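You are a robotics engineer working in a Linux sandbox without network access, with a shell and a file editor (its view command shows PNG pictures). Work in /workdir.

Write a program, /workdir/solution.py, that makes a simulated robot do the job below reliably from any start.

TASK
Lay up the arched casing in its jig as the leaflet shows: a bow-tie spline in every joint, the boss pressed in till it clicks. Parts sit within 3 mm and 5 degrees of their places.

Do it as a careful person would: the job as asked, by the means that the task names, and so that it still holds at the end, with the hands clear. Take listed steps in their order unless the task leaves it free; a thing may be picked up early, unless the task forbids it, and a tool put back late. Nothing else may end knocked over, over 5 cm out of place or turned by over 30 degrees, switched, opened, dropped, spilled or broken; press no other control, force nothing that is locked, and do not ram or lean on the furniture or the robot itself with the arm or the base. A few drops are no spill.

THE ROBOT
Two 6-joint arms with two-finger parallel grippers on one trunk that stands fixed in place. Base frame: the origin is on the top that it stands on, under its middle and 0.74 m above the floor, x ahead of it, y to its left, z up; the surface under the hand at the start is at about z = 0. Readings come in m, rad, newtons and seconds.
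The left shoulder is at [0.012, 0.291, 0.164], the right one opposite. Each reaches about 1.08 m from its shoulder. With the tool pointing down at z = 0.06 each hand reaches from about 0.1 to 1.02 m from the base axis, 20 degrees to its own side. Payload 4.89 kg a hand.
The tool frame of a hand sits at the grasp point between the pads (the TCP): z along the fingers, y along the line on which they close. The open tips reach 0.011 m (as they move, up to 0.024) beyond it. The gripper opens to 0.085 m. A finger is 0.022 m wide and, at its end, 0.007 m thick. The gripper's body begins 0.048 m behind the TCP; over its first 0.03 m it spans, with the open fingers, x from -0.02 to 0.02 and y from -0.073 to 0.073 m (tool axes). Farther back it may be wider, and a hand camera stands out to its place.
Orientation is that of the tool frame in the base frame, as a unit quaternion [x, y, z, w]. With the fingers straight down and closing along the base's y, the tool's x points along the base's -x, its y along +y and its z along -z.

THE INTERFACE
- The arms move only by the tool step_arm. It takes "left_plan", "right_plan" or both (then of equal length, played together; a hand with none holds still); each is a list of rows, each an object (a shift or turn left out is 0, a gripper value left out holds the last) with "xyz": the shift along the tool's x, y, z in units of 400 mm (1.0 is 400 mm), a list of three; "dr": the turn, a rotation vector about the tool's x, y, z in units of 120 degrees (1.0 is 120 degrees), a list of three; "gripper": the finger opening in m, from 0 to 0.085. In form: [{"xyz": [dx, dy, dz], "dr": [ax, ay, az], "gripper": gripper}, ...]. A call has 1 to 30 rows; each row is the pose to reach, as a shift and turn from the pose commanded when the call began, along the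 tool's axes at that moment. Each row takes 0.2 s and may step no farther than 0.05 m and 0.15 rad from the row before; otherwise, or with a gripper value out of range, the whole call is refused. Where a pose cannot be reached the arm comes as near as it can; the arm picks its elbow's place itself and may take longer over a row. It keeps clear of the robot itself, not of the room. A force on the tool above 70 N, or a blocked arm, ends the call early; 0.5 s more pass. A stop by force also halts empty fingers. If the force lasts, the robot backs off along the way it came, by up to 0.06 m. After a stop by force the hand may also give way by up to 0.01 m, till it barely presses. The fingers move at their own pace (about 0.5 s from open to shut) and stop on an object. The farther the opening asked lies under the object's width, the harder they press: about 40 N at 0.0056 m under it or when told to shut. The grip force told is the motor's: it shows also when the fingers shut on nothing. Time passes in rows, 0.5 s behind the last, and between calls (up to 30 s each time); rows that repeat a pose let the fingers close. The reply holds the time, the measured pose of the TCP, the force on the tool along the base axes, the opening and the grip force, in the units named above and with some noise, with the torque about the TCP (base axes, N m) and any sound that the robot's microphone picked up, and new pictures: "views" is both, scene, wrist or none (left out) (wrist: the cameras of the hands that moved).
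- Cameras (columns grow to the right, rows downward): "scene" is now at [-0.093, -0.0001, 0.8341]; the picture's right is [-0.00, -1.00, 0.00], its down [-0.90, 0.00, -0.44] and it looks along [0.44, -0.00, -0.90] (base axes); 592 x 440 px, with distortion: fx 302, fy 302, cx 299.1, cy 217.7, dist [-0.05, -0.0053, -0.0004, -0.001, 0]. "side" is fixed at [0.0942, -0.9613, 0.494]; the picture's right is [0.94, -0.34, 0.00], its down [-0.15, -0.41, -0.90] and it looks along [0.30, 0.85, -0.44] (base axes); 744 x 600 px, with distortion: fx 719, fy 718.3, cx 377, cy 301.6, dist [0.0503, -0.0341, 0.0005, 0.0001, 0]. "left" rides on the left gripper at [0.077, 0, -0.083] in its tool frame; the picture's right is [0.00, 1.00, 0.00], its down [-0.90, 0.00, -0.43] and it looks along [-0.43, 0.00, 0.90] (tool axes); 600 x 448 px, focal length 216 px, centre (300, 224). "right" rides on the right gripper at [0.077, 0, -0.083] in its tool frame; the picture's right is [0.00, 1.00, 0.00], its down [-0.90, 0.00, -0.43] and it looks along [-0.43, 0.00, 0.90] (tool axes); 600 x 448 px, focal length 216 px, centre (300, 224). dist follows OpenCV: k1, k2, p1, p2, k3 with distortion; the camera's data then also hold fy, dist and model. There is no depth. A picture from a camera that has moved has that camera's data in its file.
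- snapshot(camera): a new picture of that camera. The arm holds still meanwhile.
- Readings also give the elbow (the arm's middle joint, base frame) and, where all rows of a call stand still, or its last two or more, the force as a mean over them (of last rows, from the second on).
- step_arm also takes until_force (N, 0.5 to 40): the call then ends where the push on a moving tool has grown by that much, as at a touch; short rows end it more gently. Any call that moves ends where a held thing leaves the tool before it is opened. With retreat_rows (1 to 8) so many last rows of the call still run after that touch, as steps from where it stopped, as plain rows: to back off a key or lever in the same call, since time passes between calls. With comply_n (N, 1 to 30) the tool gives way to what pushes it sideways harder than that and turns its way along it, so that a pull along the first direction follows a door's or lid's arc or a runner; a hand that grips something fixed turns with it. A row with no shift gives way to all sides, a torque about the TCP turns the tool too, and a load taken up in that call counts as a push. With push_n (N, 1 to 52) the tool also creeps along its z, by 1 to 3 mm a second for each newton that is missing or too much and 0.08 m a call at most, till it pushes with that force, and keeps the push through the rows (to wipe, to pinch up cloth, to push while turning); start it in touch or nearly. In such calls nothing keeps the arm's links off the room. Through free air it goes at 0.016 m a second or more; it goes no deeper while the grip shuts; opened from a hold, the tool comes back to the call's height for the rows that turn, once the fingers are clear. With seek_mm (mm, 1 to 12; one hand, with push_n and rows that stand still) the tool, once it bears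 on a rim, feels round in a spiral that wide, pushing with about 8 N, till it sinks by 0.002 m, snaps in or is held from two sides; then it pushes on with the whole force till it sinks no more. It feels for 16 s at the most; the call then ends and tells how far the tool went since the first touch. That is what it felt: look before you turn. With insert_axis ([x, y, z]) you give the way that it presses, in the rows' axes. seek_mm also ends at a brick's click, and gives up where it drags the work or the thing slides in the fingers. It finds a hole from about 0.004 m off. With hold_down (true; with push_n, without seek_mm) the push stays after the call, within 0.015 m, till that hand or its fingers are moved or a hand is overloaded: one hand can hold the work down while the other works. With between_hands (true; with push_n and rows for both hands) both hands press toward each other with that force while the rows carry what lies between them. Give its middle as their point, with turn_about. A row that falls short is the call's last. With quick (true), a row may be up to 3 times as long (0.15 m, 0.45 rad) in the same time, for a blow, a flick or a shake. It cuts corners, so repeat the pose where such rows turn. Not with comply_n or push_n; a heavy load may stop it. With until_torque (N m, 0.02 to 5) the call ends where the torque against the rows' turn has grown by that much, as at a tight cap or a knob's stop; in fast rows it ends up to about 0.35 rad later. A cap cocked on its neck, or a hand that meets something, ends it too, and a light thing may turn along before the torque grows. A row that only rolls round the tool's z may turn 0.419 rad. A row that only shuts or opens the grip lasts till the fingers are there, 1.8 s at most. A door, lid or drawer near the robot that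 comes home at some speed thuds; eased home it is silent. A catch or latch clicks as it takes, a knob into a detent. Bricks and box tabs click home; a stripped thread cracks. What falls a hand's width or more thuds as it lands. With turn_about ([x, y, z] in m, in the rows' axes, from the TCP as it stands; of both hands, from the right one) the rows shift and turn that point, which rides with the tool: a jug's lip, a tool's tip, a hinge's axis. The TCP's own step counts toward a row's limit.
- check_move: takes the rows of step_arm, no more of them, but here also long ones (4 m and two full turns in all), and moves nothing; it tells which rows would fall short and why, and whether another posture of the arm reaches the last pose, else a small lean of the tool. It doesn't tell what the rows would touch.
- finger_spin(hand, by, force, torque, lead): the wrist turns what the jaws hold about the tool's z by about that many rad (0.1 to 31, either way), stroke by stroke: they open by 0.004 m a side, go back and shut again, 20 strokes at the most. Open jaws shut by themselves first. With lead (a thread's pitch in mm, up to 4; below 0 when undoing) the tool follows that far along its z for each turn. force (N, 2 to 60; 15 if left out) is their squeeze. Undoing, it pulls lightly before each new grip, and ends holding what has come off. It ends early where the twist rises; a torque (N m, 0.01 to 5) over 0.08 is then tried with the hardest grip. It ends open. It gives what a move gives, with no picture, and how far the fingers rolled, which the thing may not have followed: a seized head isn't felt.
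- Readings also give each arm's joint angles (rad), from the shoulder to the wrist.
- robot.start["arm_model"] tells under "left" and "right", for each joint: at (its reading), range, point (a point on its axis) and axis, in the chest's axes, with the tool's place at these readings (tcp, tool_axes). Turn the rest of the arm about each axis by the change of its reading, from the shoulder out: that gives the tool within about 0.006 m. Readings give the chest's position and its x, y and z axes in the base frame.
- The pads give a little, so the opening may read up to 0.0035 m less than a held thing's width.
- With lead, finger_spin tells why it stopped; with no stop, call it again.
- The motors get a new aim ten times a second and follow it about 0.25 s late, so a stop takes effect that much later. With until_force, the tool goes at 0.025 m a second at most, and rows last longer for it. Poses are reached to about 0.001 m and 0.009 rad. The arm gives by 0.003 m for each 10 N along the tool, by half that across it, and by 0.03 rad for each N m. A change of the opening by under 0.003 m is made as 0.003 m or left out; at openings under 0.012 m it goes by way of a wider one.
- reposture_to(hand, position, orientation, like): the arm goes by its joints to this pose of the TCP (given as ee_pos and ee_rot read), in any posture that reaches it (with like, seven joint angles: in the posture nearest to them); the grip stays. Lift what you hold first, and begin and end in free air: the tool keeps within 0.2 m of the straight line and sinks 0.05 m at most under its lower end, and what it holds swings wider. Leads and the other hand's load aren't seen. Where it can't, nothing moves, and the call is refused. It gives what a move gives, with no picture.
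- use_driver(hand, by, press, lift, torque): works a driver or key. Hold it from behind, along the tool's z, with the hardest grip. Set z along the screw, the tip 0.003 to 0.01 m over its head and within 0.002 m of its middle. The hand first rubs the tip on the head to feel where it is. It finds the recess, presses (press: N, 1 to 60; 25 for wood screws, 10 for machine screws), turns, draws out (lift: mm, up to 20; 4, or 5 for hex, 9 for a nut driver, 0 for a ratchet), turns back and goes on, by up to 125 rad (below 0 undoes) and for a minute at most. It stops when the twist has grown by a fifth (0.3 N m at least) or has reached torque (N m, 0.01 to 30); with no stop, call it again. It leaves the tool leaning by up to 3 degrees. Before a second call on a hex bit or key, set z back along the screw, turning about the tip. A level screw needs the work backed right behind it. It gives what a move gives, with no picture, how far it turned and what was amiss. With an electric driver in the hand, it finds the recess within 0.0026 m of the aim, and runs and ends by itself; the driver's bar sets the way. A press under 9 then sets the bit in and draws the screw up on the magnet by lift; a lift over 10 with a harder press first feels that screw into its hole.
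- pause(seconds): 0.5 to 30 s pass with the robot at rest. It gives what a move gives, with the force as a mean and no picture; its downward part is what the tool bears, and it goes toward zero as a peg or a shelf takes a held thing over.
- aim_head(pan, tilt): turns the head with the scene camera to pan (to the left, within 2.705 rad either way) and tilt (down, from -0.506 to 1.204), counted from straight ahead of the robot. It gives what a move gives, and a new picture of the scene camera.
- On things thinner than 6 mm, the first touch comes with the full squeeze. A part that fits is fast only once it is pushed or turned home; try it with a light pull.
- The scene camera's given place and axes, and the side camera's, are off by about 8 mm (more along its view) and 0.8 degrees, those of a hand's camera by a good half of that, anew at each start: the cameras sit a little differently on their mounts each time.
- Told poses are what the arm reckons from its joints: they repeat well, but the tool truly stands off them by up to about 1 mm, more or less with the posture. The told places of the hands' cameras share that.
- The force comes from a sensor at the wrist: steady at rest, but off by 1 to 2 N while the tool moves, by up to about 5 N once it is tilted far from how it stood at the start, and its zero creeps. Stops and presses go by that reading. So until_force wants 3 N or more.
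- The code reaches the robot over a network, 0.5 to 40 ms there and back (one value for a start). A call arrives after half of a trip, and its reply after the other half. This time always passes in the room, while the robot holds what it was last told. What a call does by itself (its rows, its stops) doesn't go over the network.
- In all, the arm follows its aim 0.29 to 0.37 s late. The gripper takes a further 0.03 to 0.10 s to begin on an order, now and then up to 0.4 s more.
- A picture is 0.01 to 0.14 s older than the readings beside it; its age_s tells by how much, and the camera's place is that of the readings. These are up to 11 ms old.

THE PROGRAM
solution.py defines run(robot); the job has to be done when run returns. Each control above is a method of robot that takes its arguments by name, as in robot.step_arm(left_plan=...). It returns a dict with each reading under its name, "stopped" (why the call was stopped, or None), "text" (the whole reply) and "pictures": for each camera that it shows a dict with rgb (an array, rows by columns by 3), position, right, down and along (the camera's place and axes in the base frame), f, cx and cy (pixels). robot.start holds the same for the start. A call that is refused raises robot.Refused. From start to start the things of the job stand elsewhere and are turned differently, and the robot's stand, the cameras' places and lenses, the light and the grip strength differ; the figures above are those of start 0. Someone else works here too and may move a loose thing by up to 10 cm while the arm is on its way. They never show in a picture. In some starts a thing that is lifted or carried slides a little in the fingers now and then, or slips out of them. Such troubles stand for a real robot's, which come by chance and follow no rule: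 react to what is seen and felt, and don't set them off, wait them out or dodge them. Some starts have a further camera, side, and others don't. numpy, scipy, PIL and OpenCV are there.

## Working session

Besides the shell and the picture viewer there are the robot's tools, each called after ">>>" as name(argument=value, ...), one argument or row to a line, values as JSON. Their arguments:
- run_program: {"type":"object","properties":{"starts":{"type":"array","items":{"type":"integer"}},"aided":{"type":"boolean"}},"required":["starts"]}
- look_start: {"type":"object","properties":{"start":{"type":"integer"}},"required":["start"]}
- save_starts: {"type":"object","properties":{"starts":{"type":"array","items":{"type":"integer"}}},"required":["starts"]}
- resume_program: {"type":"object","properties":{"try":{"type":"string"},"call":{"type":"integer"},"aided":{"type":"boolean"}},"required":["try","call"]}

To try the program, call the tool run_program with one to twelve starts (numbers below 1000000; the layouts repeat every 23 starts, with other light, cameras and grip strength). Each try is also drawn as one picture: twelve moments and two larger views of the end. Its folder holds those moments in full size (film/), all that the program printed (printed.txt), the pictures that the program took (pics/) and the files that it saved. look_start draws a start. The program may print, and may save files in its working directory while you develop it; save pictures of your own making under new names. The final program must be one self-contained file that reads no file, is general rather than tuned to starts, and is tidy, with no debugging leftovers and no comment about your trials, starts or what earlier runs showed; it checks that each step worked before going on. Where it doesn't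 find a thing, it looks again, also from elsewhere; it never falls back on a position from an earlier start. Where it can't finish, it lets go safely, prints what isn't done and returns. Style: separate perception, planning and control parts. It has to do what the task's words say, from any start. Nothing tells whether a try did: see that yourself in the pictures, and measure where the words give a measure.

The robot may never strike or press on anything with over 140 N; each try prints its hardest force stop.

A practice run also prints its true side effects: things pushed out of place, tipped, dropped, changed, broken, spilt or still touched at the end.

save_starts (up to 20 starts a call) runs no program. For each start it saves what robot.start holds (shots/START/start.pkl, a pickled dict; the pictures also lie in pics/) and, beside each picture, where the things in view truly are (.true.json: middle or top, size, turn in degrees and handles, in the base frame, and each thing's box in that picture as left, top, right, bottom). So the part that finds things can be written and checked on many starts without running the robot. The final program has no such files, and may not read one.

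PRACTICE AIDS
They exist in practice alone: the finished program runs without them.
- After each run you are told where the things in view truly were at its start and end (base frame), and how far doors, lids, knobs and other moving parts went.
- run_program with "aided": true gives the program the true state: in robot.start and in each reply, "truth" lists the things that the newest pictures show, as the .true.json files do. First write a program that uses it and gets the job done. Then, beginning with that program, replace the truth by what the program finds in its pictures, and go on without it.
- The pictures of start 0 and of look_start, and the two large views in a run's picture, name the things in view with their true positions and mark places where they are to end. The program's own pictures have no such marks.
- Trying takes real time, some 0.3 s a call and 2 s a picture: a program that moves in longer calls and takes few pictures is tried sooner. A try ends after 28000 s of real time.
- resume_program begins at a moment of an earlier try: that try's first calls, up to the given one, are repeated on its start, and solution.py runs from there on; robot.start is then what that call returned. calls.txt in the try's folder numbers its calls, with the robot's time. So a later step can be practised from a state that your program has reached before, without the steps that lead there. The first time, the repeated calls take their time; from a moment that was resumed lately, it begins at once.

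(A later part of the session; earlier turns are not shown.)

```bash
cd /workdir; cat src/30_vision.py
```

```text
# ======================================================================================================
# Perception: pictures, edge fits, the search for things, and the map of the table
# ======================================================================================================

GAMMA = 2.2


class View:
    """One picture, with where its camera was and which pixels the robot covers."""

    def __init__(self, picture, mount, blocks):
        rgb = np.ascontiguousarray(picture["rgb"])
        self.focal = np.array([picture["f"], picture.get("fy") or picture["f"]], float)
        self.centre = np.array([picture["cx"], picture["cy"]]) - 0.5
        if picture.get("dist") is not None:
            lens = np.vstack([np.c_[np.diag(self.focal), self.centre], UP])
            rgb = cv2.undistort(rgb, lens, np.array(picture["dist"], float))
        axes = Rotation.from_matrix(np.stack([picture["right"], picture["down"], picture["along"]], 1))
        self.told = rigid(picture["position"], axes.as_rotvec())
        self.pose = self.told @ mount
        self.size = np.array(rgb.shape[1::-1])
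        self.light = (rgb.astype(np.float32) + 10) ** GAMMA
        self.colour = np.log(cv2.GaussianBlur(rgb.astype(np.float32), (0, 0), 0.8) + 5)
        self.warmth = self.colour[..., 0] - self.colour[..., 2]
        robot = self.outline(blocks)
        robot[:2], robot[-2:], robot[:, :2], robot[:, -2:] = 1, 1, 1, 1
        self.covered = grown(robot, 2)

    @property
    def eye(self):
        return self.pose[:3, 3]

    def edginess(self):
        """Per pixel, from 0 to 1: how clearly an edge runs through it."""
        return np.clip((norm(np.gradient(self.colour, axis=(0, 1)), axis=(0, 3)) - 0.08) / 0.12, 0, 1)

    def to_pixels(self, in_camera):
        return self.centre + self.focal * in_camera[..., :2] / np.maximum(in_camera[..., 2:], 1e-3)

    def project(self, points):
        return self.to_pixels(apply(inv(self.pose), points))

    def on_plane(self, pixels, z):
        """Where the rays through these pixels meet the level plane at z (far away if they do not)."""
        rays = np.c_[(pixels - self.centre) / self.focal, np.ones(len(pixels))] @ self.pose[:3, :3].T
        return self.eye + rays * (z - self.eye[2]) / np.minimum(rays[:, 2:], -1e-3)

    def sample(self, image, pixels, outside):
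        """An image's values at some pixels, and a given value where they are out of the frame."""
        at = np.round(np.clip(pixels, -1, self.size)).astype(int)
        inside = ((at >= 0) & (at < self.size)).all(-1)
        return np.where(inside, image[at[..., 1] * inside, at[..., 0] * inside], outside)

    def resample(self, image, points):
        """What an image of this view shows at a grid of points in the room."""
        return cv2.remap(image.astype(np.float32), self.project(points).astype(np.float32), None, cv2.INTER_LINEAR)

    def outline(self, blocks):
        """The mask of the pixels that these convex blocks cover."""
        mask, near = np.zeros(self.size[::-1], np.uint8), 0.02
        for corners in blocks:
            corners = apply(inv(self.pose), corners)
            front, behind = corners[corners[:, 2] > near], corners[corners[:, 2] <= near, None]
            if len(front):
                cuts = front + (behind - front) * (front[:, 2:] - near) / (front[:, 2:] - behind[..., 2:])
                fill(mask, self.to_pixels(np.vstack([front, cuts.reshape(-1, 3)])), 1)
        return mask

    def table_warmth(self):
        """The commonest of the bluish colours, or None if there is little blue to be seen."""
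        counts, levels = np.histogram(self.warmth[~self.covered & (self.colour[..., 2] > 4)], 40, (-0.8, 0))
        warm = np.median(self.warmth[self.warmth > np.percentile(self.warmth, 90)])
        counts = np.convolve(counts, [1, 2, 1], "same") * (levels[1:] < warm - 0.5)
        peaks = np.flatnonzero((counts > max(8000, 0.3 * counts.max())) & (counts >= np.roll(counts, -1)))
        return levels[peaks[0]] + 0.01 if len(peaks) else None


# Points on a shape, the pixels at which their edges were found, the edges' normals there, and how clear they are.
Matches = namedtuple("Matches", "points pixels normals strength")


def match_edges(view, shape, in_camera, others, reach):
    """Pair points on a shape's visible edges with the nearest clear edges of the picture."""
    ends = apply(in_camera, shape.edges)
    ahead = (ends[..., 2] > 0.02).all(1)
    ends = view.to_pixels(ends)
    counts = np.minimum(np.round(norm(ends[:, 1] - ends[:, 0], axis=1) / 3.5), 120).astype(int) * ahead
    edge = np.repeat(np.arange(len(counts)), counts)
    share = (np.arange(len(edge)) - np.repeat(np.cumsum(counts) - counts, counts) + 0.7) / (counts[edge] + 0.4)
    points = shape.edges[edge, 0] + share[:, None] * (shape.edges[edge, 1] - shape.edges[edge, 0])
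    pixels = view.to_pixels(apply(in_camera, points))
    seen = ~view.sample(view.covered, pixels, True)
    for other, other_in_camera in [(shape, in_camera)] + [(o.shape, inv(view.pose) @ o.pose) for o in others]:
        back = inv(other_in_camera)
        seen[seen] = ~other.hides(apply(back @ in_camera, points[seen]), back[:3, 3])
    points, pixels, along = points[seen], pixels[seen], unit(ends[edge[seen], 1] - ends[edge[seen], 0])
    normals = along[:, ::-1] * [-1, 1]
    if not len(points):
        return Matches(points, pixels, normals, np.zeros(0))

    offsets, stretch = np.arange(-reach - 1, reach + 1.1, 0.5), np.arange(-1.5, 1.6)
    grid = (pixels[:, None, None] + normals[:, None, None] * offsets[:, None, None]
            + along[:, None, None] * stretch[:, None]).astype(np.float32).reshape(len(points), -1, 2)
    light = cv2.remap(view.light, grid, None, cv2.INTER_CUBIC, borderMode=cv2.BORDER_REPLICATE)
    light = np.maximum(light.reshape(len(points), len(offsets), -1, 3).mean(2), 100)
    # Blur acts on linear light, so an edge is placed in that; how clear it is shows better in compressed tones.
    slope, contrast = (norm(tones[:, 2:] - tones[:, :-2], axis=2) for tones in (light, 10 * light ** (0.5 / GAMMA)))
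    before, here, after, contrast = slope[:, :-2], slope[:, 1:-1], slope[:, 2:], contrast[:, 1:-1]
    merit = contrast * ((here >= after) & (here > before)) * np.exp(-2 * (offsets[2:-2] / reach) ** 2)
    best = np.arange(len(points)), merit.argmax(1)
    bend = np.minimum(before[best] - 2 * here[best] + after[best], -1e-6)
    found = offsets[2:-2][best[1]] + np.clip(0.25 * (before[best] - after[best]) / bend, -0.5, 0.5)
    strength = np.clip((contrast[best] - 1) / 4, 0, 1) * (merit[best] > 0)
    return Matches(points, pixels + normals * found[:, None], normals, strength)


def fit_edges(sights, arrange, spread, reaches):
    """Find the parameters that lay shapes' edges on the edges in pictures.

    sights: (view, shape, things that may hide it); arrange(x) gives each shape's pose in its camera's frame;
    spread: how far from zero each parameter is expected to be. Returns them and the share of edges confirmed.
    """
    spread, x = np.array(spread, float), np.zeros(len(spread))
    for reach in reaches:
        matches = [match_edges(view, shape, pose, others, reach)
                   for (view, shape, others), pose in zip(sights, arrange(x * spread))]
        strength = np.concatenate([m.strength for m in matches])
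        if len(strength) < 12:
            return x * spread, 0.0

        def misses(at):
            return np.concatenate([((view.to_pixels(apply(pose, m.points)) - m.pixels) * m.normals).sum(1)
                                   for (view, _, _), pose, m in zip(sights, arrange(at * spread), matches)])

        miss, step = misses(x), np.zeros(len(x))
        slopes = np.stack([misses(x + nudge) - miss for nudge in 0.01 * np.eye(len(x))], 1) / 0.01
        for tolerance in np.geomspace(reach / 2, reach / 5, 6):
            weighted = slopes.T * strength / (1 + ((miss + slopes @ step) / tolerance) ** 2)
            step = -np.linalg.solve(weighted @ slopes + np.eye(len(x)), weighted @ miss + x)
        x = x + step
    return x * spread, float(np.mean(strength * np.exp(-(2 * misses(x) / reaches[-1]) ** 2)))


FREE_SPREAD = [0.003, 0.003, 0.003, 0.08, 0.08, 0.08]


def level_spread(shift, turn):
    """The spread for the fit of a thing that stays on its ground."""
    return [shift, shift, 1e-4, 1e-4, 1e-4, turn]


def search_reaches(view, point, slack):
    """Narrowing search distances in pixels, for edges near a point that may be off by slack."""
    pixel = apply(inv(view.pose), point[None])[0, 2] / view.focal[0]
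    finest = np.clip(0.0013 / pixel, 2, 3.5)
    reaches = np.geomspace(np.clip(slack / pixel, finest + 0.5, 16), finest, 3 + int(slack > 0.003))
    return np.r_[reaches, finest]


def fit_group(views, group, others, pivot, spread, slack):
    """The common move of some things that fits some pictures best, and the share of their edges confirmed.

    The spread is that of shifts along and turns about the axes of the pivot, which is a pose.
    """
    def move(x):
        return pivot @ rigid(x[:3], x[3:]) @ inv(pivot)

    pairs = list(itertools.product(views, group))
    sights = [(view, thing.shape, [other for other in group + others if other is not thing]) for view, thing in pairs]
    x, support = fit_edges(sights, lambda x: [inv(view.pose) @ move(x) @ thing.pose for view, thing in pairs],
                           spread, search_reaches(views[0], pivot[:3, 3], slack))
    return move(x), support


def fit_thing(views, thing, others, spread, slack, axes=np.eye(4)):
    """The pose near a thing's assumed one that fits some pictures best, and the share of its edges confirmed."""
    move, support = fit_group(views, [thing], others, moved(axes, thing.middle - axes[:3, 3]), spread, slack)
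    return move @ thing.pose, support


def grown(mask, pixels):
    """A mask widened by some pixels, or narrowed if they are negative."""
    change = cv2.dilate if pixels > 0 else cv2.erode
    return change(mask.astype(np.uint8), np.ones((2 * abs(pixels) + 1,) * 2, np.uint8)) > 0


def yaws_of(shape, rest):
    """The yaws to try for a shape that lies in one of its ways."""
    return np.arange(0, 2 * np.pi / (len(shape.turns) if rest is shape.rests[0] else 1) - 0.01, 7.5 * DEG)


def plane_grid(low, high, cell, z):
    """Rows and columns of points on a level plane."""
    return np.stack(np.meshgrid(np.arange(low[0], high[0], cell), np.arange(low[1], high[1], cell), [z]), -1)[:, :, 0]


def silhouette_guesses(view, signed, blob, shape, rest, cell, floor=0.0):
    """Poses whose silhouettes match a blob in a map of thing (+1), ground (-1) and unknown (0), best first.

    The map and the silhouettes are compared on the level plane through the thing's middle.
    """
    height = floor + Thing(shape, rest).middle[2]
    patch = view.on_plane(np.argwhere(blob)[:, ::-1], height)[:, :2]
    low, high = patch.min(0) - shape.radius - 0.02, patch.max(0) + shape.radius + 0.02
    window = view.resample(signed, plane_grid(low, high, cell, height))

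    def slid(pose):
        shadows = [view.on_plane(view.project(corners), height)[:, :2] / cell for corners in Thing(shape, pose).blocks]
        corner = np.vstack(shadows).min(0) - 4
        size = np.ceil(np.vstack(shadows).max(0) + 5 - corner).astype(int)[::-1]
        if (size >= window.shape).any():
            return 0.0, pose
        inside = np.zeros(size, np.uint8)
        for shadow in shadows:
            fill(inside, shadow - corner, 1)
        ring, inside = grown(inside, 3) & (inside == 0), grown(inside, -1)
        template = (inside / inside.sum() - ring / ring.sum()).astype(np.float32) / 2
        _, score, _, best = cv2.minMaxLoc(cv2.matchTemplate(window, template, cv2.TM_CCORR))
        return score, moved(pose, np.r_[low + (best - corner) * cell, 0])

    poses = [flat(z=floor, yaw=yaw) @ rest for yaw in yaws_of(shape, rest)]
    scored = [slid(moved(pose, np.r_[(low + high) / 2 - Thing(shape, pose).middle[:2], 0])) for pose in poses]
    if height - floor > 0.02:
        # The silhouette of a tall thing changes with its place, so it is drawn once more where it was found.
        scored = [slid(pose) for _, pose in scored]
    return sorted(peaks_of(scored), key=lambda guess: -guess[0])


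def peaks_of(scored):
    """Of scored guesses that go round in yaw, those that beat their neighbours."""
    scores = np.array([score for score, _ in scored])
    peaks = (scores >= np.roll(scores, 1)) & (scores >= np.roll(scores, -1))
    return [guess for guess, peak in zip(scored, peaks) if peak]


def outline_guesses(view, known, centre, shape, floor):
    """Scored poses near a point at which a shape's top edges lie on edges that the known things do not explain.

    Directions are compared as complex numbers with the angle doubled, so that it does not matter which side is darker.
    """
    cell, half = 0.001, 0.1 + shape.radius
    explained = view.covered.astype(np.uint8)
    for thing in known:
        ends = np.clip(view.project(apply(thing.pose, thing.shape.edges)), -5000, 5000)
        cv2.polylines(explained, np.round(ends).astype(np.int32), False, 1, 2)
    edges = shape.edges[shape.edges[..., 2].min(1) > shape.high[2] - 0.009]
    grid = plane_grid(centre - half, centre + half, cell, floor + edges[..., 2].mean())
    down, right = np.gradient(view.resample(view.colour, grid), axis=(0, 1))
    field = ((right + 1j * down) ** 2).sum(2)
    field *= (view.resample(1 - explained, grid) > 0.5) / (np.abs(field) + 0.03 ** 2)
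    field = cv2.GaussianBlur(np.dstack([field.real, field.imag]).astype(np.float32), (0, 0), 1.2)

    ends = edges[..., 0] + 1j * edges[..., 1]
    ends = ends[np.abs(ends[:, 1] - ends[:, 0]) > cell]
    strokes = [np.linspace(a, b, int(abs(b - a) / cell)) for a, b in ends]
    points = np.concatenate(strokes)
    normals = np.repeat(-np.exp(2j * np.angle(ends[:, 1] - ends[:, 0])), [len(stroke) for stroke in strokes])
    middle, scored = int(np.abs(points).max() / cell) + 1, []
    for yaw in yaws_of(shape, shape.rests[0]):
        at, values = points * np.exp(1j * yaw) / cell + middle * (1 + 1j), normals * np.exp(2j * yaw) / len(points)
        template = np.zeros((2 * middle + 1, 2 * middle + 1, 2), np.float32)
        np.add.at(template, tuple(np.round([at.imag, at.real]).astype(int)), np.c_[values.real, values.imag])
        _, score, _, best = cv2.minMaxLoc(cv2.matchTemplate(field, template, cv2.TM_CCORR))
        scored.append((score, flat(*(centre[:2] - half + (np.array(best) + middle) * cell), floor, yaw)))
    return peaks_of(scored)


def silhouette_check(view, signed, thing):
    """Of a thing's silhouette: the share that can be judged, the share of that which is ground,
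    and the share of its surroundings into which it might go on (wood, or hidden by the robot or the frame)."""
    outline = view.outline(thing.blocks)
    within, ring = signed[grown(outline, -1)], grown(outline, 4) & ~grown(outline, 1)
    if not within.any():
        return 0.0, 0.0, 0.0
    corners = view.project(thing.corners)
    in_frame = min(1.0, outline.sum() / cv2.contourArea(cv2.convexHull(corners.astype(np.float32))) + 0.15)
    clutter = np.mean((signed[ring] > 0) + 0.5 * view.covered[ring])
    return in_frame * np.mean(within != 0), np.mean(within[within != 0] < 0), clutter


def edges_explained(view, thing, others):
    """Of the picture's edges within a thing's silhouette, the share that lies on the thing's own edges."""
    points = match_edges(view, thing.shape, inv(view.pose) @ thing.pose, others, 2).points
    columns, rows = np.round(view.project(apply(thing.pose, points))).astype(int).T
    blank = np.ones(view.covered.shape, np.uint8)
    blank[rows, columns] = 0
    edges = view.edginess * (grown(view.outline(thing.blocks), 2) & ~view.covered)
    return edges[cv2.distanceTransform(blank, cv2.DIST_L2, 3) < 2.5].sum() / (edges.sum() + 1e-6)


def blobs_of(mask, least):
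    """The connected regions of a mask, largest first."""
    _, labels, stats, _ = cv2.connectedComponentsWithStats(
        cv2.morphologyEx(mask.astype(np.uint8), cv2.MORPH_OPEN, np.ones((3, 3), np.uint8)))
    return [labels == k for k in 1 + np.argsort(-stats[1:, cv2.CC_STAT_AREA]) if stats[k, cv2.CC_STAT_AREA] >= least]


def find_table(view, table_warmth):
    """The corners of the blue table top."""
    blue = blobs_of((view.warmth < table_warmth + 0.12) & ~view.covered & (view.colour[..., 2] > 3.6), 1500)
    if not blue:
        return None
    points = view.on_plane(np.argwhere(np.any(blue, 0))[::7, ::-1], 0)[:, :2]
    return cv2.boxPoints(cv2.minAreaRect(points[norm(points, axis=1) < 1.1].astype(np.float32)))


def find_jig(view, table_warmth, table):
    """The jig, as the plate-sized patch of wood on the table, the way round that its recess fits."""
    on_table = view.outline([at_height(table, 0)]) > 0
    signed = np.clip((view.warmth - table_warmth - 0.5) / 0.15, -1, 1) * ~view.covered
    fits = []
    for blob in blobs_of((signed > 0) & on_table, 2500)[:2]:
        for score, pose in silhouette_guesses(view, signed, blob, JIG, JIG.rests[0], 0.005)[:2]:
            if score > 0.6:
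                fits.append(fit_thing([view], Thing(JIG, pose), [], [0.02, 0.02, 0.01, 0.01, 0.01, 0.1], 0.03))
    if not fits:
        return None
    pose = max(fits, key=lambda fit: fit[1])[0]
    origin, aside = view.on_plane(view.project(apply(pose, np.array([[0, 0, JIG_TOP], [0.1, 0, JIG_TOP]]))), JIG_TOP)
    return Thing(JIG, flat(*origin[:2], 0, np.arctan2(*(aside - origin)[1::-1])))


def find_leaflet(view, table_warmth, table):
    """The leaflet, as the pale leaning board whose lower borders stand against the blue of the table."""
    excess = view.warmth - table_warmth
    pale = (np.abs(excess - 0.35) < 0.2) & (view.colour[..., 1] > np.median(view.colour[..., 1]))
    signed = cv2.GaussianBlur((pale.astype(np.float32) - (excess < 0.13)) * ~view.covered, (0, 0), 1.5)

    def border(inset):
        slope = unit(LEAFLET.corners[1] - LEAFLET.corners[0])
        foot = [np.array([x, 0, 0]) + inset * slope for x in np.linspace(-0.19, 0.19, 16)]
        return np.array(foot + [np.array([side * (0.21 - inset), 0, 0]) + up * slope
                                for side in (-1, 1) for up in np.linspace(0.02, 0.14, 8)])

    def score(places):
        poses = np.array([flat(x, y, 0, yaw) for x, y, yaw in places])
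        inside, outside = (view.sample(signed, view.project(apply(poses, border(inset))), 0) for inset in (0.01, -0.01))
        return (inside - outside).mean(1) / 2

    (near, right), (far, left) = table.min(0), table.max(0)
    places = np.array(list(itertools.product(np.arange(near, far, 0.012), np.arange(right + 0.2, left - 0.2, 0.02),
                                             np.arange(-110, -69, 5) * DEG)))
    for step in ((0.004, 0.006, 1.5 * DEG), (0.0015, 0.002, 0.5 * DEG)):
        places = places[score(places).argmax()] + np.array(list(itertools.product(range(-4, 5), repeat=3))) * step
    x, y, yaw = places[score(places).argmax()]
    return Thing(LEAFLET, flat(x, y, 0, yaw)) if score(places).max() > 0.4 else None


def calibrate(views, mount, jig, jig_spread, reaches):
    """How a camera sits on its mount, and where the jig is, from pictures of the jig."""
    def results(x):
        return mount @ rigid(x[:3], x[3:6]), jig.pose @ flat(x[6], x[7], 0, x[8])

    def arrange(x):
        seat, pose = results(x)
        return [inv(view.told @ seat) @ pose for view in views]

    spread = [0.006] * 3 + [0.01] * 3 + [jig_spread, jig_spread, 2 * jig_spread]
    x, support = fit_edges([(view, JIG, []) for view in views], arrange, spread, reaches)
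    return *results(x), support


def calibrate_coarsely(views, jig):
    """A first calibration, for a jig that may be centimetres off: it is tried at places ever farther about."""
    fits = []
    for x, y in sorted(itertools.product(0.02 * np.arange(-2, 3), repeat=2), key=norm):
        fits.append(calibrate(views, np.eye(4), Thing(JIG, flat(x, y) @ jig.pose), 0.02, (45, 30, 20, 14, 10, 6, 4)))
        if fits[-1][2] > 0.8:
            break
    return max(fits, key=lambda fit: fit[2])


def measure_hold(view, tool, shape, hold, width):
    """How a carried part sits in the fingers, as the tool's pose in its frame; None if it cannot be made out."""
    closing = tool[:3, 1]
    down = unit(closing * closing[2] - UP)
    axes = np.eye(4)
    axes[:3, :3] = np.c_[np.cross(closing, down), closing, down]
    pads = tool @ flat(z=tip_reach(width) - 0.008)

    def fit(sag, swing, spread, slack):
        guess = moved(pads @ rigid(turn=(0, swing, 0)) @ inv(pads) @ tool @ inv(hold), sag * down)
        pose, support = fit_thing([view], Thing(shape, guess), [], spread, slack, axes)
        return support, inv(pose) @ tool

    steady = fit(0, 0, [0.0004, 0.0002, 0.0004, 0.003, 0.005, 0.005], 0.0015)
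    sagged = [fit(sag, 0, [0.0003, 0.0002, 0.002, 0.003, 0.005, 0.005], 0.002) for sag in (0.002, 0.005, 0.008)]
    swung = [fit(sag, swing, [0.002, 0.0003, 0.002, 0.005, 0.06, 0.02], 0.003)
             for sag in (0, 0.004) for swing in (0, 0.12, -0.12, 0.25, -0.25)]
    doubts = [0] + [0.05] * len(sagged) + [0.3] * len(swung)
    (support, found), _ = max(zip([steady] + sagged + swung, doubts), key=lambda pair: pair[0][0] - pair[1])
    return found if support > 0.35 else None
```

```bash
cd /workdir; cat src/20_robot.py src/60_control.py src/90_dev.py; cat dev/t_boss2.py
```

```text
# An arm's posture is given by six numbers that stay well-behaved when they are interpolated: the shoulder's
# pan, the TCP's reach along the arm's plane, the TCP's height, the wrist's pitch, its yaw, and the tool's roll.
# The left arm is the mirror image of the right one.
ARM_BASE = np.array([0.06, -0.42, 0.164])
UPPER_ARM, FOREARM, WRIST_OFFSET, WRIST_LINK, TOOL_LENGTH = 0.425, 0.392, 0.134, 0.1, 0.242
JOINT_LOW = np.array([-2.93, -1.6, 0.3, -1.1, 0.3, -3.0])
JOINT_HIGH = np.array([2.93, 1.9, 2.84, 4.7, 2.84, 3.0])
SIDE = {"right": np.array([1.0, 1.0, 1.0]), "left": np.array([1.0, -1.0, 1.0])}
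CAMERA_IN_TOOL = np.array([[0, -0.9026, -0.4305, 0.077], [1, 0, 0, 0], [0, -0.4305, 0.9026, -0.083], [0, 0, 0, 1]])
WIDEST, PAD_HALF_WIDTH = 0.085, 0.011
MAST_FOOT = [block(arc(0.05, 0, 2 * np.pi, 12), 0, 0.045), box((-0.09, -0.027, 0), (0.065, 0.027, 0.1))]
MAST = np.vstack([box((-0.13, -0.027, 0.08), (-0.02, 0.027, 0.1)), box((-0.2, -0.027, 0.7), (-0.12, 0.027, 0.75))])


def arm_foot(hand):
    return ARM_BASE * SIDE[hand] * [1, 1, 0]


def _sided(hand, pose):
    """Poses mirrored between the right arm's side and this hand's."""
    flip = np.r_[SIDE[hand], 1]
    return pose * flip * flip[:, None]


def posture_for(hand, tools):
    """The postures that put the tool at these poses (not numbers where there is none)."""
    tools = _sided(hand, tools)
    x, z, tcp = tools[..., :3, 0], tools[..., :3, 2], tools[..., :3, 3] - ARM_BASE
    wrist = tcp - TOOL_LENGTH * z
    with np.errstate(invalid="ignore"):
        pan = np.arctan2(wrist[..., 1], wrist[..., 0]) - np.arcsin(WRIST_OFFSET / norm(wrist[..., :2], axis=-1))
    out = np.stack([np.cos(pan), np.sin(pan), 0 * pan], -1)
    pitch = np.arctan2(-(z * out).sum(-1), -z[..., 2])
    back = np.sin(pitch)[..., None] * UP - np.cos(pitch)[..., None] * out
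    yaw = np.arccos(np.clip((z * np.cross(UP, out)).sum(-1), -1, 1))
    roll = np.arctan2((x * np.cross(z, back)).sum(-1), (x * back).sum(-1))
    return np.stack([pan, (tcp * out).sum(-1), tools[..., 2, 3], pitch, yaw, roll], -1)


class Arm:
    """One arm in a batch of postures: its tool poses, its joint angles, and its links as capsules.

    The links are: base, shoulder, upper arm, forearm, three wrists, gripper, camera, knuckles, two fingers.
    """
    RADII = np.array([0.06, 0.04, 0.05, 0.038, 0.04, 0.04, 0.04, 0.04, 0.0, 0.033, 0.014, 0.014])

    def __init__(self, hand, postures, gap=WIDEST):
        self.hand, self.gap = hand, gap
        pan, reach, height, pitch, yaw, roll = np.atleast_2d(postures).T[..., None]
        out = np.hstack([np.cos(pan), np.sin(pan), 0 * pan])
        side = np.cross(UP, out)
        forward = np.cos(pitch) * out - np.sin(pitch) * UP
        z = np.cos(yaw) * side - np.sin(yaw) * (np.sin(pitch) * out + np.cos(pitch) * UP)
        x = -np.cos(roll) * forward - np.sin(roll) * np.cross(z, forward)
        y = np.cross(z, x)
        tcp = ARM_BASE * [1, 1, 0] + reach * out + (WRIST_OFFSET + TOOL_LENGTH * np.cos(yaw)) * side + height * UP
        wrist3 = tcp - TOOL_LENGTH * z
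        wrist2 = wrist3 - WRIST_LINK * forward
        ahead, above = ((wrist2 - ARM_BASE) * out).sum(1, keepdims=True), wrist2[:, 2:] - ARM_BASE[2]
        with np.errstate(invalid="ignore"):
            bend = np.arccos((ahead ** 2 + above ** 2 - UPPER_ARM ** 2 - FOREARM ** 2) / (2 * UPPER_ARM * FOREARM))
        lean = np.arctan2(ahead, above) - np.arctan2(FOREARM * np.sin(bend), UPPER_ARM + FOREARM * np.cos(bend))
        self.joints = np.hstack([pan, lean, bend, lean + bend - pitch, yaw, roll])
        self.reachable = ((self.joints > JOINT_LOW) & (self.joints < JOINT_HIGH)).all(1)
        tools = np.tile(np.eye(4), (len(tcp), 1, 1))
        tools[:, :3] = np.stack([x, y, z, tcp], -1)
        self.tools = _sided(hand, tools)

        shoulder, upper = ARM_BASE + 0.138 * side, np.sin(lean) * out + np.cos(lean) * UP
        elbow, wrist1 = shoulder + UPPER_ARM * upper - 0.131 * side, wrist2 - 0.127 * side
        base, spread = ARM_BASE + 0 * tcp, (np.reshape(gap, (-1, 1)) / 2 + 0.008) * y
        camera, knuckles = tcp + 0.098 * x - 0.102 * z, tcp - 0.053 * z
        links = [(base - 0.1 * UP, base + 0.02 * UP), (shoulder - 0.1 * side, shoulder + 0.02 * side),
                 (shoulder, shoulder + 0.4 * upper), (elbow, wrist1), (wrist1 - 0.02 * side, wrist1 + 0.12 * side),
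                 (wrist2 - 0.01 * forward, wrist2 + 0.11 * forward), (wrist3 - 0.02 * z, wrist3 + 0.06 * z),
                 (tcp - 0.15 * z, tcp - 0.095 * z), (camera - 0.01 * y, camera + 0.01 * y),
                 (knuckles - spread, knuckles + spread),
                 (tcp + spread - 0.03 * z, tcp + spread), (tcp - spread - 0.03 * z, tcp - spread)]
        self.links = np.nan_to_num(np.moveaxis(np.array(links), 2, 0) * SIDE[hand])


def tip_reach(gap):
    """How far the fingertips stand out beyond the TCP at an opening."""
    return np.interp(gap, [0, 0.02, 0.036, 0.05, 0.06, 0.075, 0.085],
                     [0.024, 0.0242, 0.0229, 0.0211, 0.019, 0.0148, 0.0108])


def gripper_blocks(gap):
    """The gripper as eight-cornered blocks in the tool's frame: the two tapering fingers first, the camera last."""
    inside, tip = gap / 2, tip_reach(gap)
    finger = box((-PAD_HALF_WIDTH, inside, tip), (PAD_HALF_WIDTH, inside + 0.007, tip - 0.044))
    finger[1::2] = box((-0.0145, inside, tip), (0.0145, inside + 0.031, tip - 0.044))[1::2]
    knuckle = box((-0.0195, inside + 0.002, -0.09), (0.0195, inside + 0.032, tip - 0.044))
    return [corners * [1, side, 1] for corners in (finger, knuckle) for side in (1, -1)] + [
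        box((-0.022, -0.045, -0.09), (0.022, 0.045, -0.046)), box((-0.038, -0.038, -0.16), (0.038, 0.038, -0.06)),
        box((0.04, -0.026, -0.125), (0.11, 0.026, -0.074))]


def robot_blocks(arm, camera):
    """Convex pieces that cover an arm as the named camera sees it."""
    blocks = [apply(arm.tools[0], corners) for corners in gripper_blocks(arm.gap)[:-1 if camera == arm.hand else None]]
    ball = unit(np.vstack([box((-1, -1, -1), (1, 1, 1)), np.eye(3), -np.eye(3)]))
    elbow = np.array([arm.links[0, 2, 1], arm.links[0, 3, 0]])
    for ends, radius in zip([elbow, *arm.links[0]], (0.105, 0.08, 0.085, 0.07, 0.06, 0.06, 0.06, 0.055)):
        blocks.append(np.vstack([end + radius * ball for end in ends]))
    return blocks + [block(arm_foot(arm.hand)[:2] + arc(0.082, 0, 2 * np.pi, 12), 0, 0.1)]



# ======================================================================================================
# Control: turning poses into the robot's rows
# ======================================================================================================

class Driver:
    """Moves the hands through given tool poses, and keeps what they were last told and what was heard."""
    SHIFT_UNIT, TURN_UNIT, ROWS_PER_CALL = 0.4, 120 * DEG, 20

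    def __init__(self, robot):
        self.robot, self.reading, self.sounds = robot, robot.start, []
        self.told = {hand: self.tool(hand) for hand in HANDS}

    def tool(self, hand):
        return rigid(self.reading[f"{hand}_ee_pos"], Rotation.from_quat(self.reading[f"{hand}_ee_rot"]).as_rotvec())

    def posture(self, hand):
        return posture_for(hand, self.tool(hand))

    def gap(self, hand):
        return float(np.clip(self.reading[f"{hand}_finger_gap"], 0, WIDEST))

    def holding(self, hand):
        return self.gap(hand) > 0.006 and self.reading[f"{hand}_gripper_force"] > 5

    def picture(self, camera):
        return self.robot.snapshot(camera=camera)["pictures"][camera]

    def aim_head(self, pan, tilt):
        return self.robot.aim_head(pan=pan, tilt=tilt)["pictures"]["scene"]

    def can_reach(self, hand, tools):
        return "fall short" not in self.robot.check_move(**self._plan(hand, tools))["text"]

    def _plan(self, hand, tools, gap=None):
        """The argument of a call that leads a hand through some tool poses."""
        rows = [{"xyz": (np.round((inv(self.told[hand]) @ tool)[:3, 3], 4) / self.SHIFT_UNIT).tolist(),
                 "dr": (turn_between(self.told[hand], tool) / self.TURN_UNIT).tolist()} for tool in tools]
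        return {f"{hand}_plan": rows if gap is None else [dict(row, gripper=float(gap)) for row in rows]}

    def _steps(self, hand, goals, step):
        """Poses that lead straight from goal to goal, no more than a step apart."""
        tools = [self.told[hand]]
        for goal in goals:
            start = tools[-1]
            rows = int(max(norm(goal[:3, 3] - start[:3, 3]) / step, norm(turn_between(start, goal)) / 0.148)) + 1
            tools += [blend(start, goal, (k + 1) / rows) for k in range(rows)]
        return tools[1:]

    def move(self, hand, goals, step=0.02, gap=None, **options):
        """Go straight from pose to pose, at most a step per row; True if the last was reached without a stop."""
        tools = self._steps(hand, goals, step)
        for first in range(0, len(tools), self.ROWS_PER_CALL):
            rows = tools[first:first + self.ROWS_PER_CALL]
            self.reading = self.robot.step_arm(**self._plan(hand, rows, gap), **options)
            self.sounds += re.findall(r"snap|click|pop", "".join(re.findall(r"heard:.*", self.reading["text"])))
            tool = self.tool(hand)
            arrived = norm(tool[:3, 3] - rows[-1][:3, 3]) < 0.004 and norm(turn_between(tool, rows[-1])) < 0.04
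            if self.reading["stopped"] or not arrived:
                self.told[hand] = tool
                return False
            self.told[hand] = blend(rows[-1], tool, 0.25)
        return True

    def align(self, hand, goal):
        """Go to a nearby pose, and correct what the arm misses it by."""
        self.move(hand, [goal])
        for _ in range(2):
            miss = goal[:3, 3] - self.tool(hand)[:3, 3]
            if norm(miss[:2]) < 0.0006 or norm(miss) > 0.004:
                break
            self.move(hand, [moved(self.told[hand], 0.6 * miss)])

    def fingers(self, hand, gap):
        """Open or shut the fingers, again if a stop halts them; returns the opening that they come to."""
        if not self.move(hand, [self.told[hand]], gap=gap):
            self.move(hand, [self.told[hand]], gap=gap)
        return self.gap(hand)

    def press(self, hand, force, rows=4, slide=None, **options):
        """Push straight down with a force for some rows, and then keep the push through a slide, if one is given."""
        tool = self.told[hand]
        goals = [tool] * rows + ([] if slide is None else [moved(tool, slide)])
        self.move(hand, goals, 0.01, push_n=force, insert_axis=(-tool[2, :3]).tolist(), **options)
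        self.told[hand] = self.tool(hand)



# ---------------------------------------------------------------- development recorder (not in the final file)
import pickle, sys, time, traceback
np.set_printoptions(precision=1, suppress=True, linewidth=200)
_LOG, _CALLS, _LINES = [], [0], []


def _say(*a):
    line = ' '.join(str(x) for x in (f'#{_CALLS[0]}',) + a)
    _LINES.append(line)
    if _ECHO[0]: print(line, flush=True)
_ECHO = [False]
_SABOTAGE = 0
_BOSSDROPS = 0


def _pose(T):
    return f"({T[0,3]*1000:.1f},{T[1,3]*1000:.1f},{T[2,3]*1000:.1f} yaw{np.degrees(np.arctan2(T[1,0],T[0,0])):.1f} tilt{np.degrees(np.arccos(np.clip(T[2,2],-1,1))):.1f})"


def _d(a, b):
    return f"{(inv(a) @ b)[:3,3]*1000}mm {np.degrees(turn_between(a, b))}deg"


class _Rec:
    def __init__(s, r):
        s.r, s.start, s.Refused, s.last = r, r.start, r.Refused, r.start
        s.rng = np.random.default_rng(int(r.start['pictures']['scene']['rgb'].sum()))
        _LOG.append(('start', {}, s._strip(r.start)))

    @staticmethod
    def _strip(rep):
        out = dict(rep)
        out['pictures'] = {c: dict(p, rgb=cv2.imencode('.png', np.ascontiguousarray(p['rgb']))[1]) for c, p in (rep.get('pictures') or {}).items()}
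        return out

    def __getattr__(s, name):
        def call(**kw):
            _CALLS[0] += 1
            if name == 'step_arm' and (_SABOTAGE or _BOSSDROPS) and not _ECHO[0] and len(kw) == 1:
                (key, rows), = kw.items(); h = key[:-5]; last = s.last
                g = last[h + '_finger_gap']; p = _SABOTAGE * (0.25 if g > 0.04 else 2 if 0.023 < g < 0.03 else 1)
                if _BOSSDROPS: p = (0.2 if len(rows) < 7 else 0.8) * (_TROUBLE.count('SAB') < _BOSSDROPS and _NOW[0] == ('seat', 'boss'))
                if last[h + '_gripper_force'] > 10 and g > 0.008 and len(rows) > 4 and last[h + '_ee_pos'][2] > 0.07 and s.rng.random() < p and _TROUBLE.count('SAB') < 7:
                    n = int(s.rng.integers(len(rows) // 3, len(rows))); _say('SABOTAGE'); _TROUBLE.append('SAB')
                    rows = rows + rows[-1:] * max(0, n + 6 - len(rows))
                    kw = {key: [dict(r, gripper=0.085 if k < n + 2 else 0.0) if k >= n else r for k, r in enumerate(rows)]}
            rep = getattr(s.r, name)(**kw)
            if name == 'step_arm': s.last = rep
            if not _ECHO[0]: _LOG.append((name, kw, s._strip(rep)))
            extra = [l for l in rep['text'].split('\n') if l and not l.startswith(('left_', 'right_', 'chest', 'head', 'clock', 'right joints', 'left joints', 'stops so far'))]
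            if name == 'step_arm' and (extra or rep['stopped']) or name == 'check_move' and 'short' in rep['text']:
                h = 'left' if 'left_plan' in kw else 'right'
                _say('   ', name, {k: v for k, v in kw.items() if 'plan' not in k and k != 'insert_axis'}, [e.replace('the force on the tool changed by as much as was asked', 'TOUCH').split('; the commanded')[0] for e in extra], rep.get(h + '_ee_pos'), rep.get(h + '_ft_force'), rep.get(h + '_finger_gap'))
            return rep
        return call


def _spy(owner, name, show, before=None):
    f = owner[name] if isinstance(owner, dict) else getattr(owner, name)
    def g(*a, **k):
        if before and before(*a, **k): _say(before(*a, **k))
        r = f(*a, **k)
        t = show and show(r, *a, **k)
        if t: _say(t)
        return r
    if isinstance(owner, dict): owner[name] = g
    else: setattr(owner, name, g)


_G = globals()
_NOW = [None]
_spy(Joiner, 'choose', lambda r, j, s: _NOW.__setitem__(0, (r[1].kind, r[0].shape.name)))
_spy(_G, 'calibrate', lambda r, v, m, j, s, reaches: reaches[0] < 6 and f"calibrate n{len(v)} {_d(np.eye(4), r[0])} jig {_pose(r[1])} support {r[2]:.2f}")
_spy(_G, 'measure_hold', lambda r, v, t, s, h, w: f"  hold {'NONE' if r is None else _d(h, r)}")
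_spy(World, 'goal_for', lambda r, w, v, s, c: f"  goal {'NONE' if r is None else _d(w.jig.pose @ s.pose, r)}")
_spy(World, 'inspect', lambda r, w, v, s, g, *p: f"  inspect {s.name} {'NONE' if r[0] is None else _d(w.jig.pose @ s.pose, r[0].pose)} {r[1]}")
_spy(Scout, 'look', lambda r, j: f"  look {j.hand} {len(j.world.loose)} known, lacking {[s.name for s in j.world.lacking()]} strays {len(j.world.strays)}")
_spy(Joiner, 'choose', lambda r, j, s: f"{r[1].kind.upper()} {r[0].shape.name} {_pose(r[0].pose)} {r[1].hand} w{r[1].width} cost {r[1].cost:.1f} lean {np.degrees(np.arccos(min(1, -(r[0].pose @ r[1].hold)[2, 2]))):.0f} -> {_pose(r[1].goal)}")
_spy(Joiner, 'insert', lambda r, j, s, g, h: f"  insert {r} {_d(g, j.driver.tool(j.hand) @ inv(h))}")
_spy(Joiner, 'press_home', lambda r, j, s: f"  pressed {r and round(r*1000,1)}")
_COCK = 0
_insert, _cocked = Joiner.insert, set()
def _cock(j, shape, goal, hold):
    key = tuple(goal[:2, 3].round(2))
    if not _COCK or shape is not SPLINE or any(norm(np.array(k) - goal[:2, 3]) < 0.02 for k in _cocked): return _insert(j, shape, goal, hold)
    _cocked.add(key); by = (0.0025, -0.0025, 0.004, -0.002, 0.003, -0.004)[len(_cocked) % 6]; _say('COCK', by)
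    j.driver.move(j.hand, [goal @ flat(0, by, 0.025) @ hold]); j.driver.move(j.hand, [goal @ flat(0, by, 0) @ hold], 0.003, until_force=14)
    return True
Joiner.insert = _cock
_spy(Joiner, 'fill', None, lambda j, s: f"== {s.name} t={j.driver.reading['clock']}")
_spy(Joiner, 'set_down', None, lambda j, g: f"  set down at {_pose(g)}")
_spy(Scout, 'travel', lambda r, *a, **k: not r and '  TRAVEL FAILED')
_spy(Scout, 'find_missing', None, lambda j, p: j.world.lacking() and f"FIND MISSING {[s.name for s in j.world.lacking()]} {p}")
_spy(World, 'find_on_jig', lambda r, w, v, s, c: f"  on jig {s.name}: {s not in w.lacking() and _pose(w.loose[-1].pose)}")
_TROUBLE = []
def _setback(s, text): _say('SETBACK', text); _TROUBLE.append(f'#{_CALLS[0]} {text}'); Exception.__init__(s, text)
Setback.__init__ = _setback
_ARRANGE = []


def _arrange(j):
    """Put parts into odd rests, to practise the way back."""
    identify = World._identify
    def keep(w, view, signed, blob, shapes, expected=None):
        if not expected or expected.upright: return identify(w, view, signed, blob, shapes, expected)
        return Thing(expected.shape, fit_thing([view], expected, w.things(), level_spread(0.004, 0.12), 0.005)[0], 0.1)
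    World._identify = keep
    for name, chain in _ARRANGE:
        if name == 'stop': raise Stuck('arranged')
        shape = next(s for s in PART_SHAPES if s.name == name); at = None
        for index in chain:
            rest = shape.rests[index]; options = []
            parts = [p for p in j.world.loose if p.shape is shape and (p.upright if at is None else norm((p.middle - at)[:2]) < 0.04)]
            for part in parts:
                spots = spread_out(*free_spots(j.world, part), 0.05, 14)
                goals = [(flat(*spot, turn) @ rest, cost) for spot, cost in spots for turn in np.arange(12) * np.pi / 6]
                for hand in HANDS:
                    m = Moves(j.world, hand, part)
                    options += [(c.cost + (hand != j.hand), part, c) for c in (m._ending_at(m._picks('shift', rest, 0.003, 62 * DEG)[:8], goals)[:1] if goals else [])]
            if not options: _say('ARRANGE no way', name, index); break
            _, part, carry = min(options, key=lambda o: o[0]); _say('ARRANGE', name, index, _pose(part.pose), carry.hand, carry.width, '->', _pose(carry.goal))
            try:
                j.take(part, carry); j.set_down(carry.goal); at = Thing(shape, carry.goal).middle
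                for _ in range(4 if index and _ARRANGE[-1][0] == 'stop' else 1): j.look_at(at)
                _say('ARRANGED', [_pose(p.pose) for p in j.world.loose if norm((p.middle - at)[:2]) < 0.04])
            except Setback:
                if j.load: j.put_aside()
                break
    World._identify = identify
_spy(Scout, 'survey', lambda r, j: _arrange(j))
_run = run


def run(robot):
    t0 = time.time()
    try:
        _run(_Rec(robot))
    except Exception:
        _say(traceback.format_exc()); print(traceback.format_exc()[-1200:])
    finally:
        if not _ECHO[0]:
            pickle.dump(_LOG, open('calls.pkl', 'wb'))
            open('log.txt', 'w').write('\n'.join(_LINES) + '\n')
            print(_CALLS[0], 'calls', round(time.time() - t0), 's real', round(time.process_time()), 's cpu', '; '.join(t.replace('a part slipped out of the fingers', 'slip') for t in _TROUBLE)[:400])
"""t_boss2.py run from to: the log with the boss's truth interleaved."""
import sys,re; from rec import *
L=load(sys.argv[1]); a,b=int(sys.argv[2]),int(sys.argv[3]); name=sys.argv[4] if sys.argv[4:] else 'boss'
lines={}
for l in open(folder(sys.argv[1])+'/log.txt'):
    if l.startswith('#'): lines.setdefault(int(l.split()[0][1:]),[]).append(re.sub(r'\s+',' ',l.strip())[:175])
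last=None
for k in range(a,min(b,len(L))):
    n,kw,r=L[k]; t=[(tuple(round(c*1000) for c in t['centre']),t['tilt']) for t in r.get('truth',[]) if name in t['name']]
    h='left' if 'left_plan' in kw else 'right'
    shut=n=='step_arm' and len(kw[h+'_plan'])==1 and kw[h+'_plan'][0].get('gripper')==0
    held=n=='step_arm' and r[h+'_finger_gap']>0.006 and r[h+'_gripper_force']>5
    if shut: print(f'#{k} SHUT gap',r[h+'_finger_gap'],t)
    elif t and t!=last and not held: print(f'#{k} true',t)
    last=t or last
    for l in lines.get(k,[]):
        if not re.search(r'look (left|right)|FIND MISS|goal|on jig boss: False',l): print(l)
```

```bash
cd /workdir/dev; python t_boss2.py 24:7 370 560 | cut -c1-190 | head -120
```

```text
#370 true [((496, -94, 10), 180)]
#372 SHIFT boss (495.9,-95.7,19.7 yaw74.3 tilt180.0) left w0.027 cost 53.5 lean 0 -> (419.3,-207.7,19.7 yaw74.3 tilt180.0)
#376 SETBACK there is no room for the fingers
#378 SETBACK no boss can be reached
#378 SHIFT boss (495.8,-94.1,19.7 yaw53.4 tilt180.0) left w0.027 cost 48.5 lean 0 -> (419.3,-207.7,19.7 yaw53.4 tilt180.0)
#384 SHUT gap 0.0282 [((496, -94, 10), 180)]
#385 set down at (419.3,-207.7,19.7 yaw53.4 tilt180.0)
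#386 true [((440, -162, 10), 180)]
#386 step_arm {} ['stopped in row 5 (left hand): the held thing left the tool'] [0.4189, -0.2068, 0.0859] [-0.3, -0.8, 0.2] 0.0
#386 TRAVEL FAILED
#387 SETBACK a part slipped out of the fingers
#389 SHIFT boss (440.2,-162.2,19.7 yaw29.6 tilt180.0) left w0.027 cost 31.9 lean 30 -> (530.8,-192.6,13.9 yaw119.6 tilt90.0)
#396 SHUT gap 0.0 [((428, -154, 10), 180)]
#396 step_arm {} ['stopped in row 1 (left hand): the force on the tool passed its limit at 70 N (the readings are from after the stop)'] [0.4451, -0.1755, 0.0345] [-0.1, -0.9,
#397 SHUT gap 0.0 [((428, -154, 10), 180)]
#400 SETBACK the fingers did not shut on the part
#400 SEAT boss (431.7,-161.6,-0.0 yaw8.2 tilt0.0) left w0.027 cost 0.0 lean 0 -> (444.4,69.2,43.0 yaw-90.2 tilt0.0)
#404 SETBACK a part is not where it was
#404 SHIFT boss (427.7,-154.3,19.7 yaw-125.5 tilt180.0) left w0.027 cost 49.9 lean 20 -> (369.3,-207.7,19.7 yaw-125.5 tilt180.0)
#408 SETBACK there is no room for the fingers
#408 SHIFT boss (427.7,-153.1,19.7 yaw-125.3 tilt180.0) left w0.027 cost 51.0 lean 30 -> (369.3,-207.7,19.7 yaw-125.3 tilt180.0)
#414 SHUT gap 0.0256 [((430, -154, 11), 172)]
#415 set down at (369.3,-207.7,19.7 yaw-125.3 tilt180.0)
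#419 step_arm {'until_force': 5} ['stopped in row 3 (left hand): TOUCH'] [0.3677, -0.2223, 0.0373] [-0.7, -0.6, -0.7] 0.0141
#420 true [((369, -208, 10), 180)]
#422 SHIFT boss (369.1,-207.2,19.7 yaw-125.6 tilt180.0) left w0.027 cost 47.4 lean 0 -> (339.3,-217.7,19.7 yaw-125.6 tilt180.0)
#428 SHUT gap 0.0275 [((370, -208, 11), 179)]
#429 set down at (339.3,-217.7,19.7 yaw-125.6 tilt180.0)
#433 step_arm {'until_force': 5} ['stopped in row 3 (left hand): TOUCH'] [0.3399, -0.2179, 0.0262] [0.6, -1.1, 1.2] 0.0275
#436 SHIFT boss (339.8,-217.9,19.7 yaw60.9 tilt180.0) right w0.027 cost 30.7 lean 30 -> (369.5,-237.6,13.9 yaw-179.1 tilt90.0)
#447 SHUT gap 0.0282 [((340, -219, 10), 180)]
#448 set down at (369.5,-237.6,13.9 yaw-179.1 tilt90.0)
#449 true [((308, -164, 15), 92)]
#449 step_arm {} ['stopped in row 20 (right hand): the held thing left the tool'] [0.3619, -0.2647, 0.0817] [-0.1, -0.1, 0.3] 0.0
#449 TRAVEL FAILED
#450 true [((310, -161, 14), 90)]
#450 SETBACK a part slipped out of the fingers
#452 SHIFT boss (320.5,-164.7,13.9 yaw-111.8 tilt90.0) left w0.027 cost 22.4 lean 30 -> (313.8,-212.1,4.7 yaw128.2 tilt46.0)
#462 SHUT gap 0.0 [((312, -157, 14), 90)]
#463 SHUT gap 0.0 [((312, -157, 14), 90)]
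#464 true [((313, -155, 14), 90)]
#466 SETBACK the fingers did not shut on the part
#466 SEAT boss (308.8,-154.4,0.0 yaw23.0 tilt0.0) left w0.027 cost 3.1 lean 30 -> (444.4,69.2,43.0 yaw-90.2 tilt0.0)
#472 SHUT gap 0.0198 [((309, -155, 14), 87)]
#473 true [((309, -155, 14), 90)]
#475 SETBACK the fingers did not shut on the part
#475 SEAT boss (308.8,-154.4,0.0 yaw23.0 tilt0.0) left w0.027 cost 3.1 lean 30 -> (444.4,69.2,43.0 yaw-60.2 tilt0.0)
#479 SETBACK a part is not where it was
#481 SETBACK no boss can be reached
#481 SHIFT boss (318.3,-156.2,13.9 yaw-99.3 tilt90.0) left w0.027 cost 22.3 lean 30 -> (320.5,-200.7,4.7 yaw-9.3 tilt46.0)
#487 SHUT gap 0.0 [((310, -154, 14), 90)]
#488 SHUT gap 0.0 [((310, -154, 14), 90)]
#491 SETBACK the fingers did not shut on the part
#491 SHIFT boss (319.3,-154.6,13.9 yaw-94.2 tilt90.0) left w0.027 cost 22.3 lean 30 -> (319.9,-200.7,4.7 yaw-4.2 tilt46.0)
#497 SHUT gap 0.0 [((309, -155, 14), 90)]
#498 SHUT gap 0.0 [((309, -155, 14), 90)]
#499 true [((309, -160, 14), 90)]
#501 SETBACK the fingers did not shut on the part
#501 SHIFT boss (318.8,-160.0,13.9 yaw-86.4 tilt90.0) left w0.027 cost 17.1 lean 31 -> (325.2,-203.8,4.7 yaw-56.4 tilt46.0)
#504 SETBACK there is no room for the fingers
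#504 SHIFT boss (318.9,-160.0,13.9 yaw-88.4 tilt90.0) left w0.027 cost 22.9 lean 30 -> (265.4,-204.0,4.7 yaw-58.4 tilt46.0)
#510 SHUT gap 0.0 [((309, -154, 14), 90)]
#511 SHUT gap 0.0 [((309, -154, 14), 90)]
#514 SETBACK the fingers did not shut on the part
#514 SHIFT boss (319.0,-153.3,13.9 yaw-85.9 tilt90.0) left w0.027 cost 22.8 lean 30 -> (266.4,-207.2,4.7 yaw-85.9 tilt46.0)
#520 SHUT gap 0.0 [((309, -154, 14), 90)]
#521 SHUT gap 0.0 [((309, -154, 14), 90)]
#522 true [((309, -158, 14), 90)]
#524 SETBACK the fingers did not shut on the part
#524 SHIFT boss (318.7,-157.5,13.9 yaw-89.5 tilt90.0) left w0.027 cost 21.1 lean 31 -> (325.4,-204.1,4.7 yaw-59.5 tilt46.0)
#531 SHUT gap 0.0 [((311, -158, 14), 90)]
#532 SHUT gap 0.0 [((311, -158, 14), 90)]
#533 true [((311, -157, 14), 90)]
#535 SETBACK the fingers did not shut on the part
```

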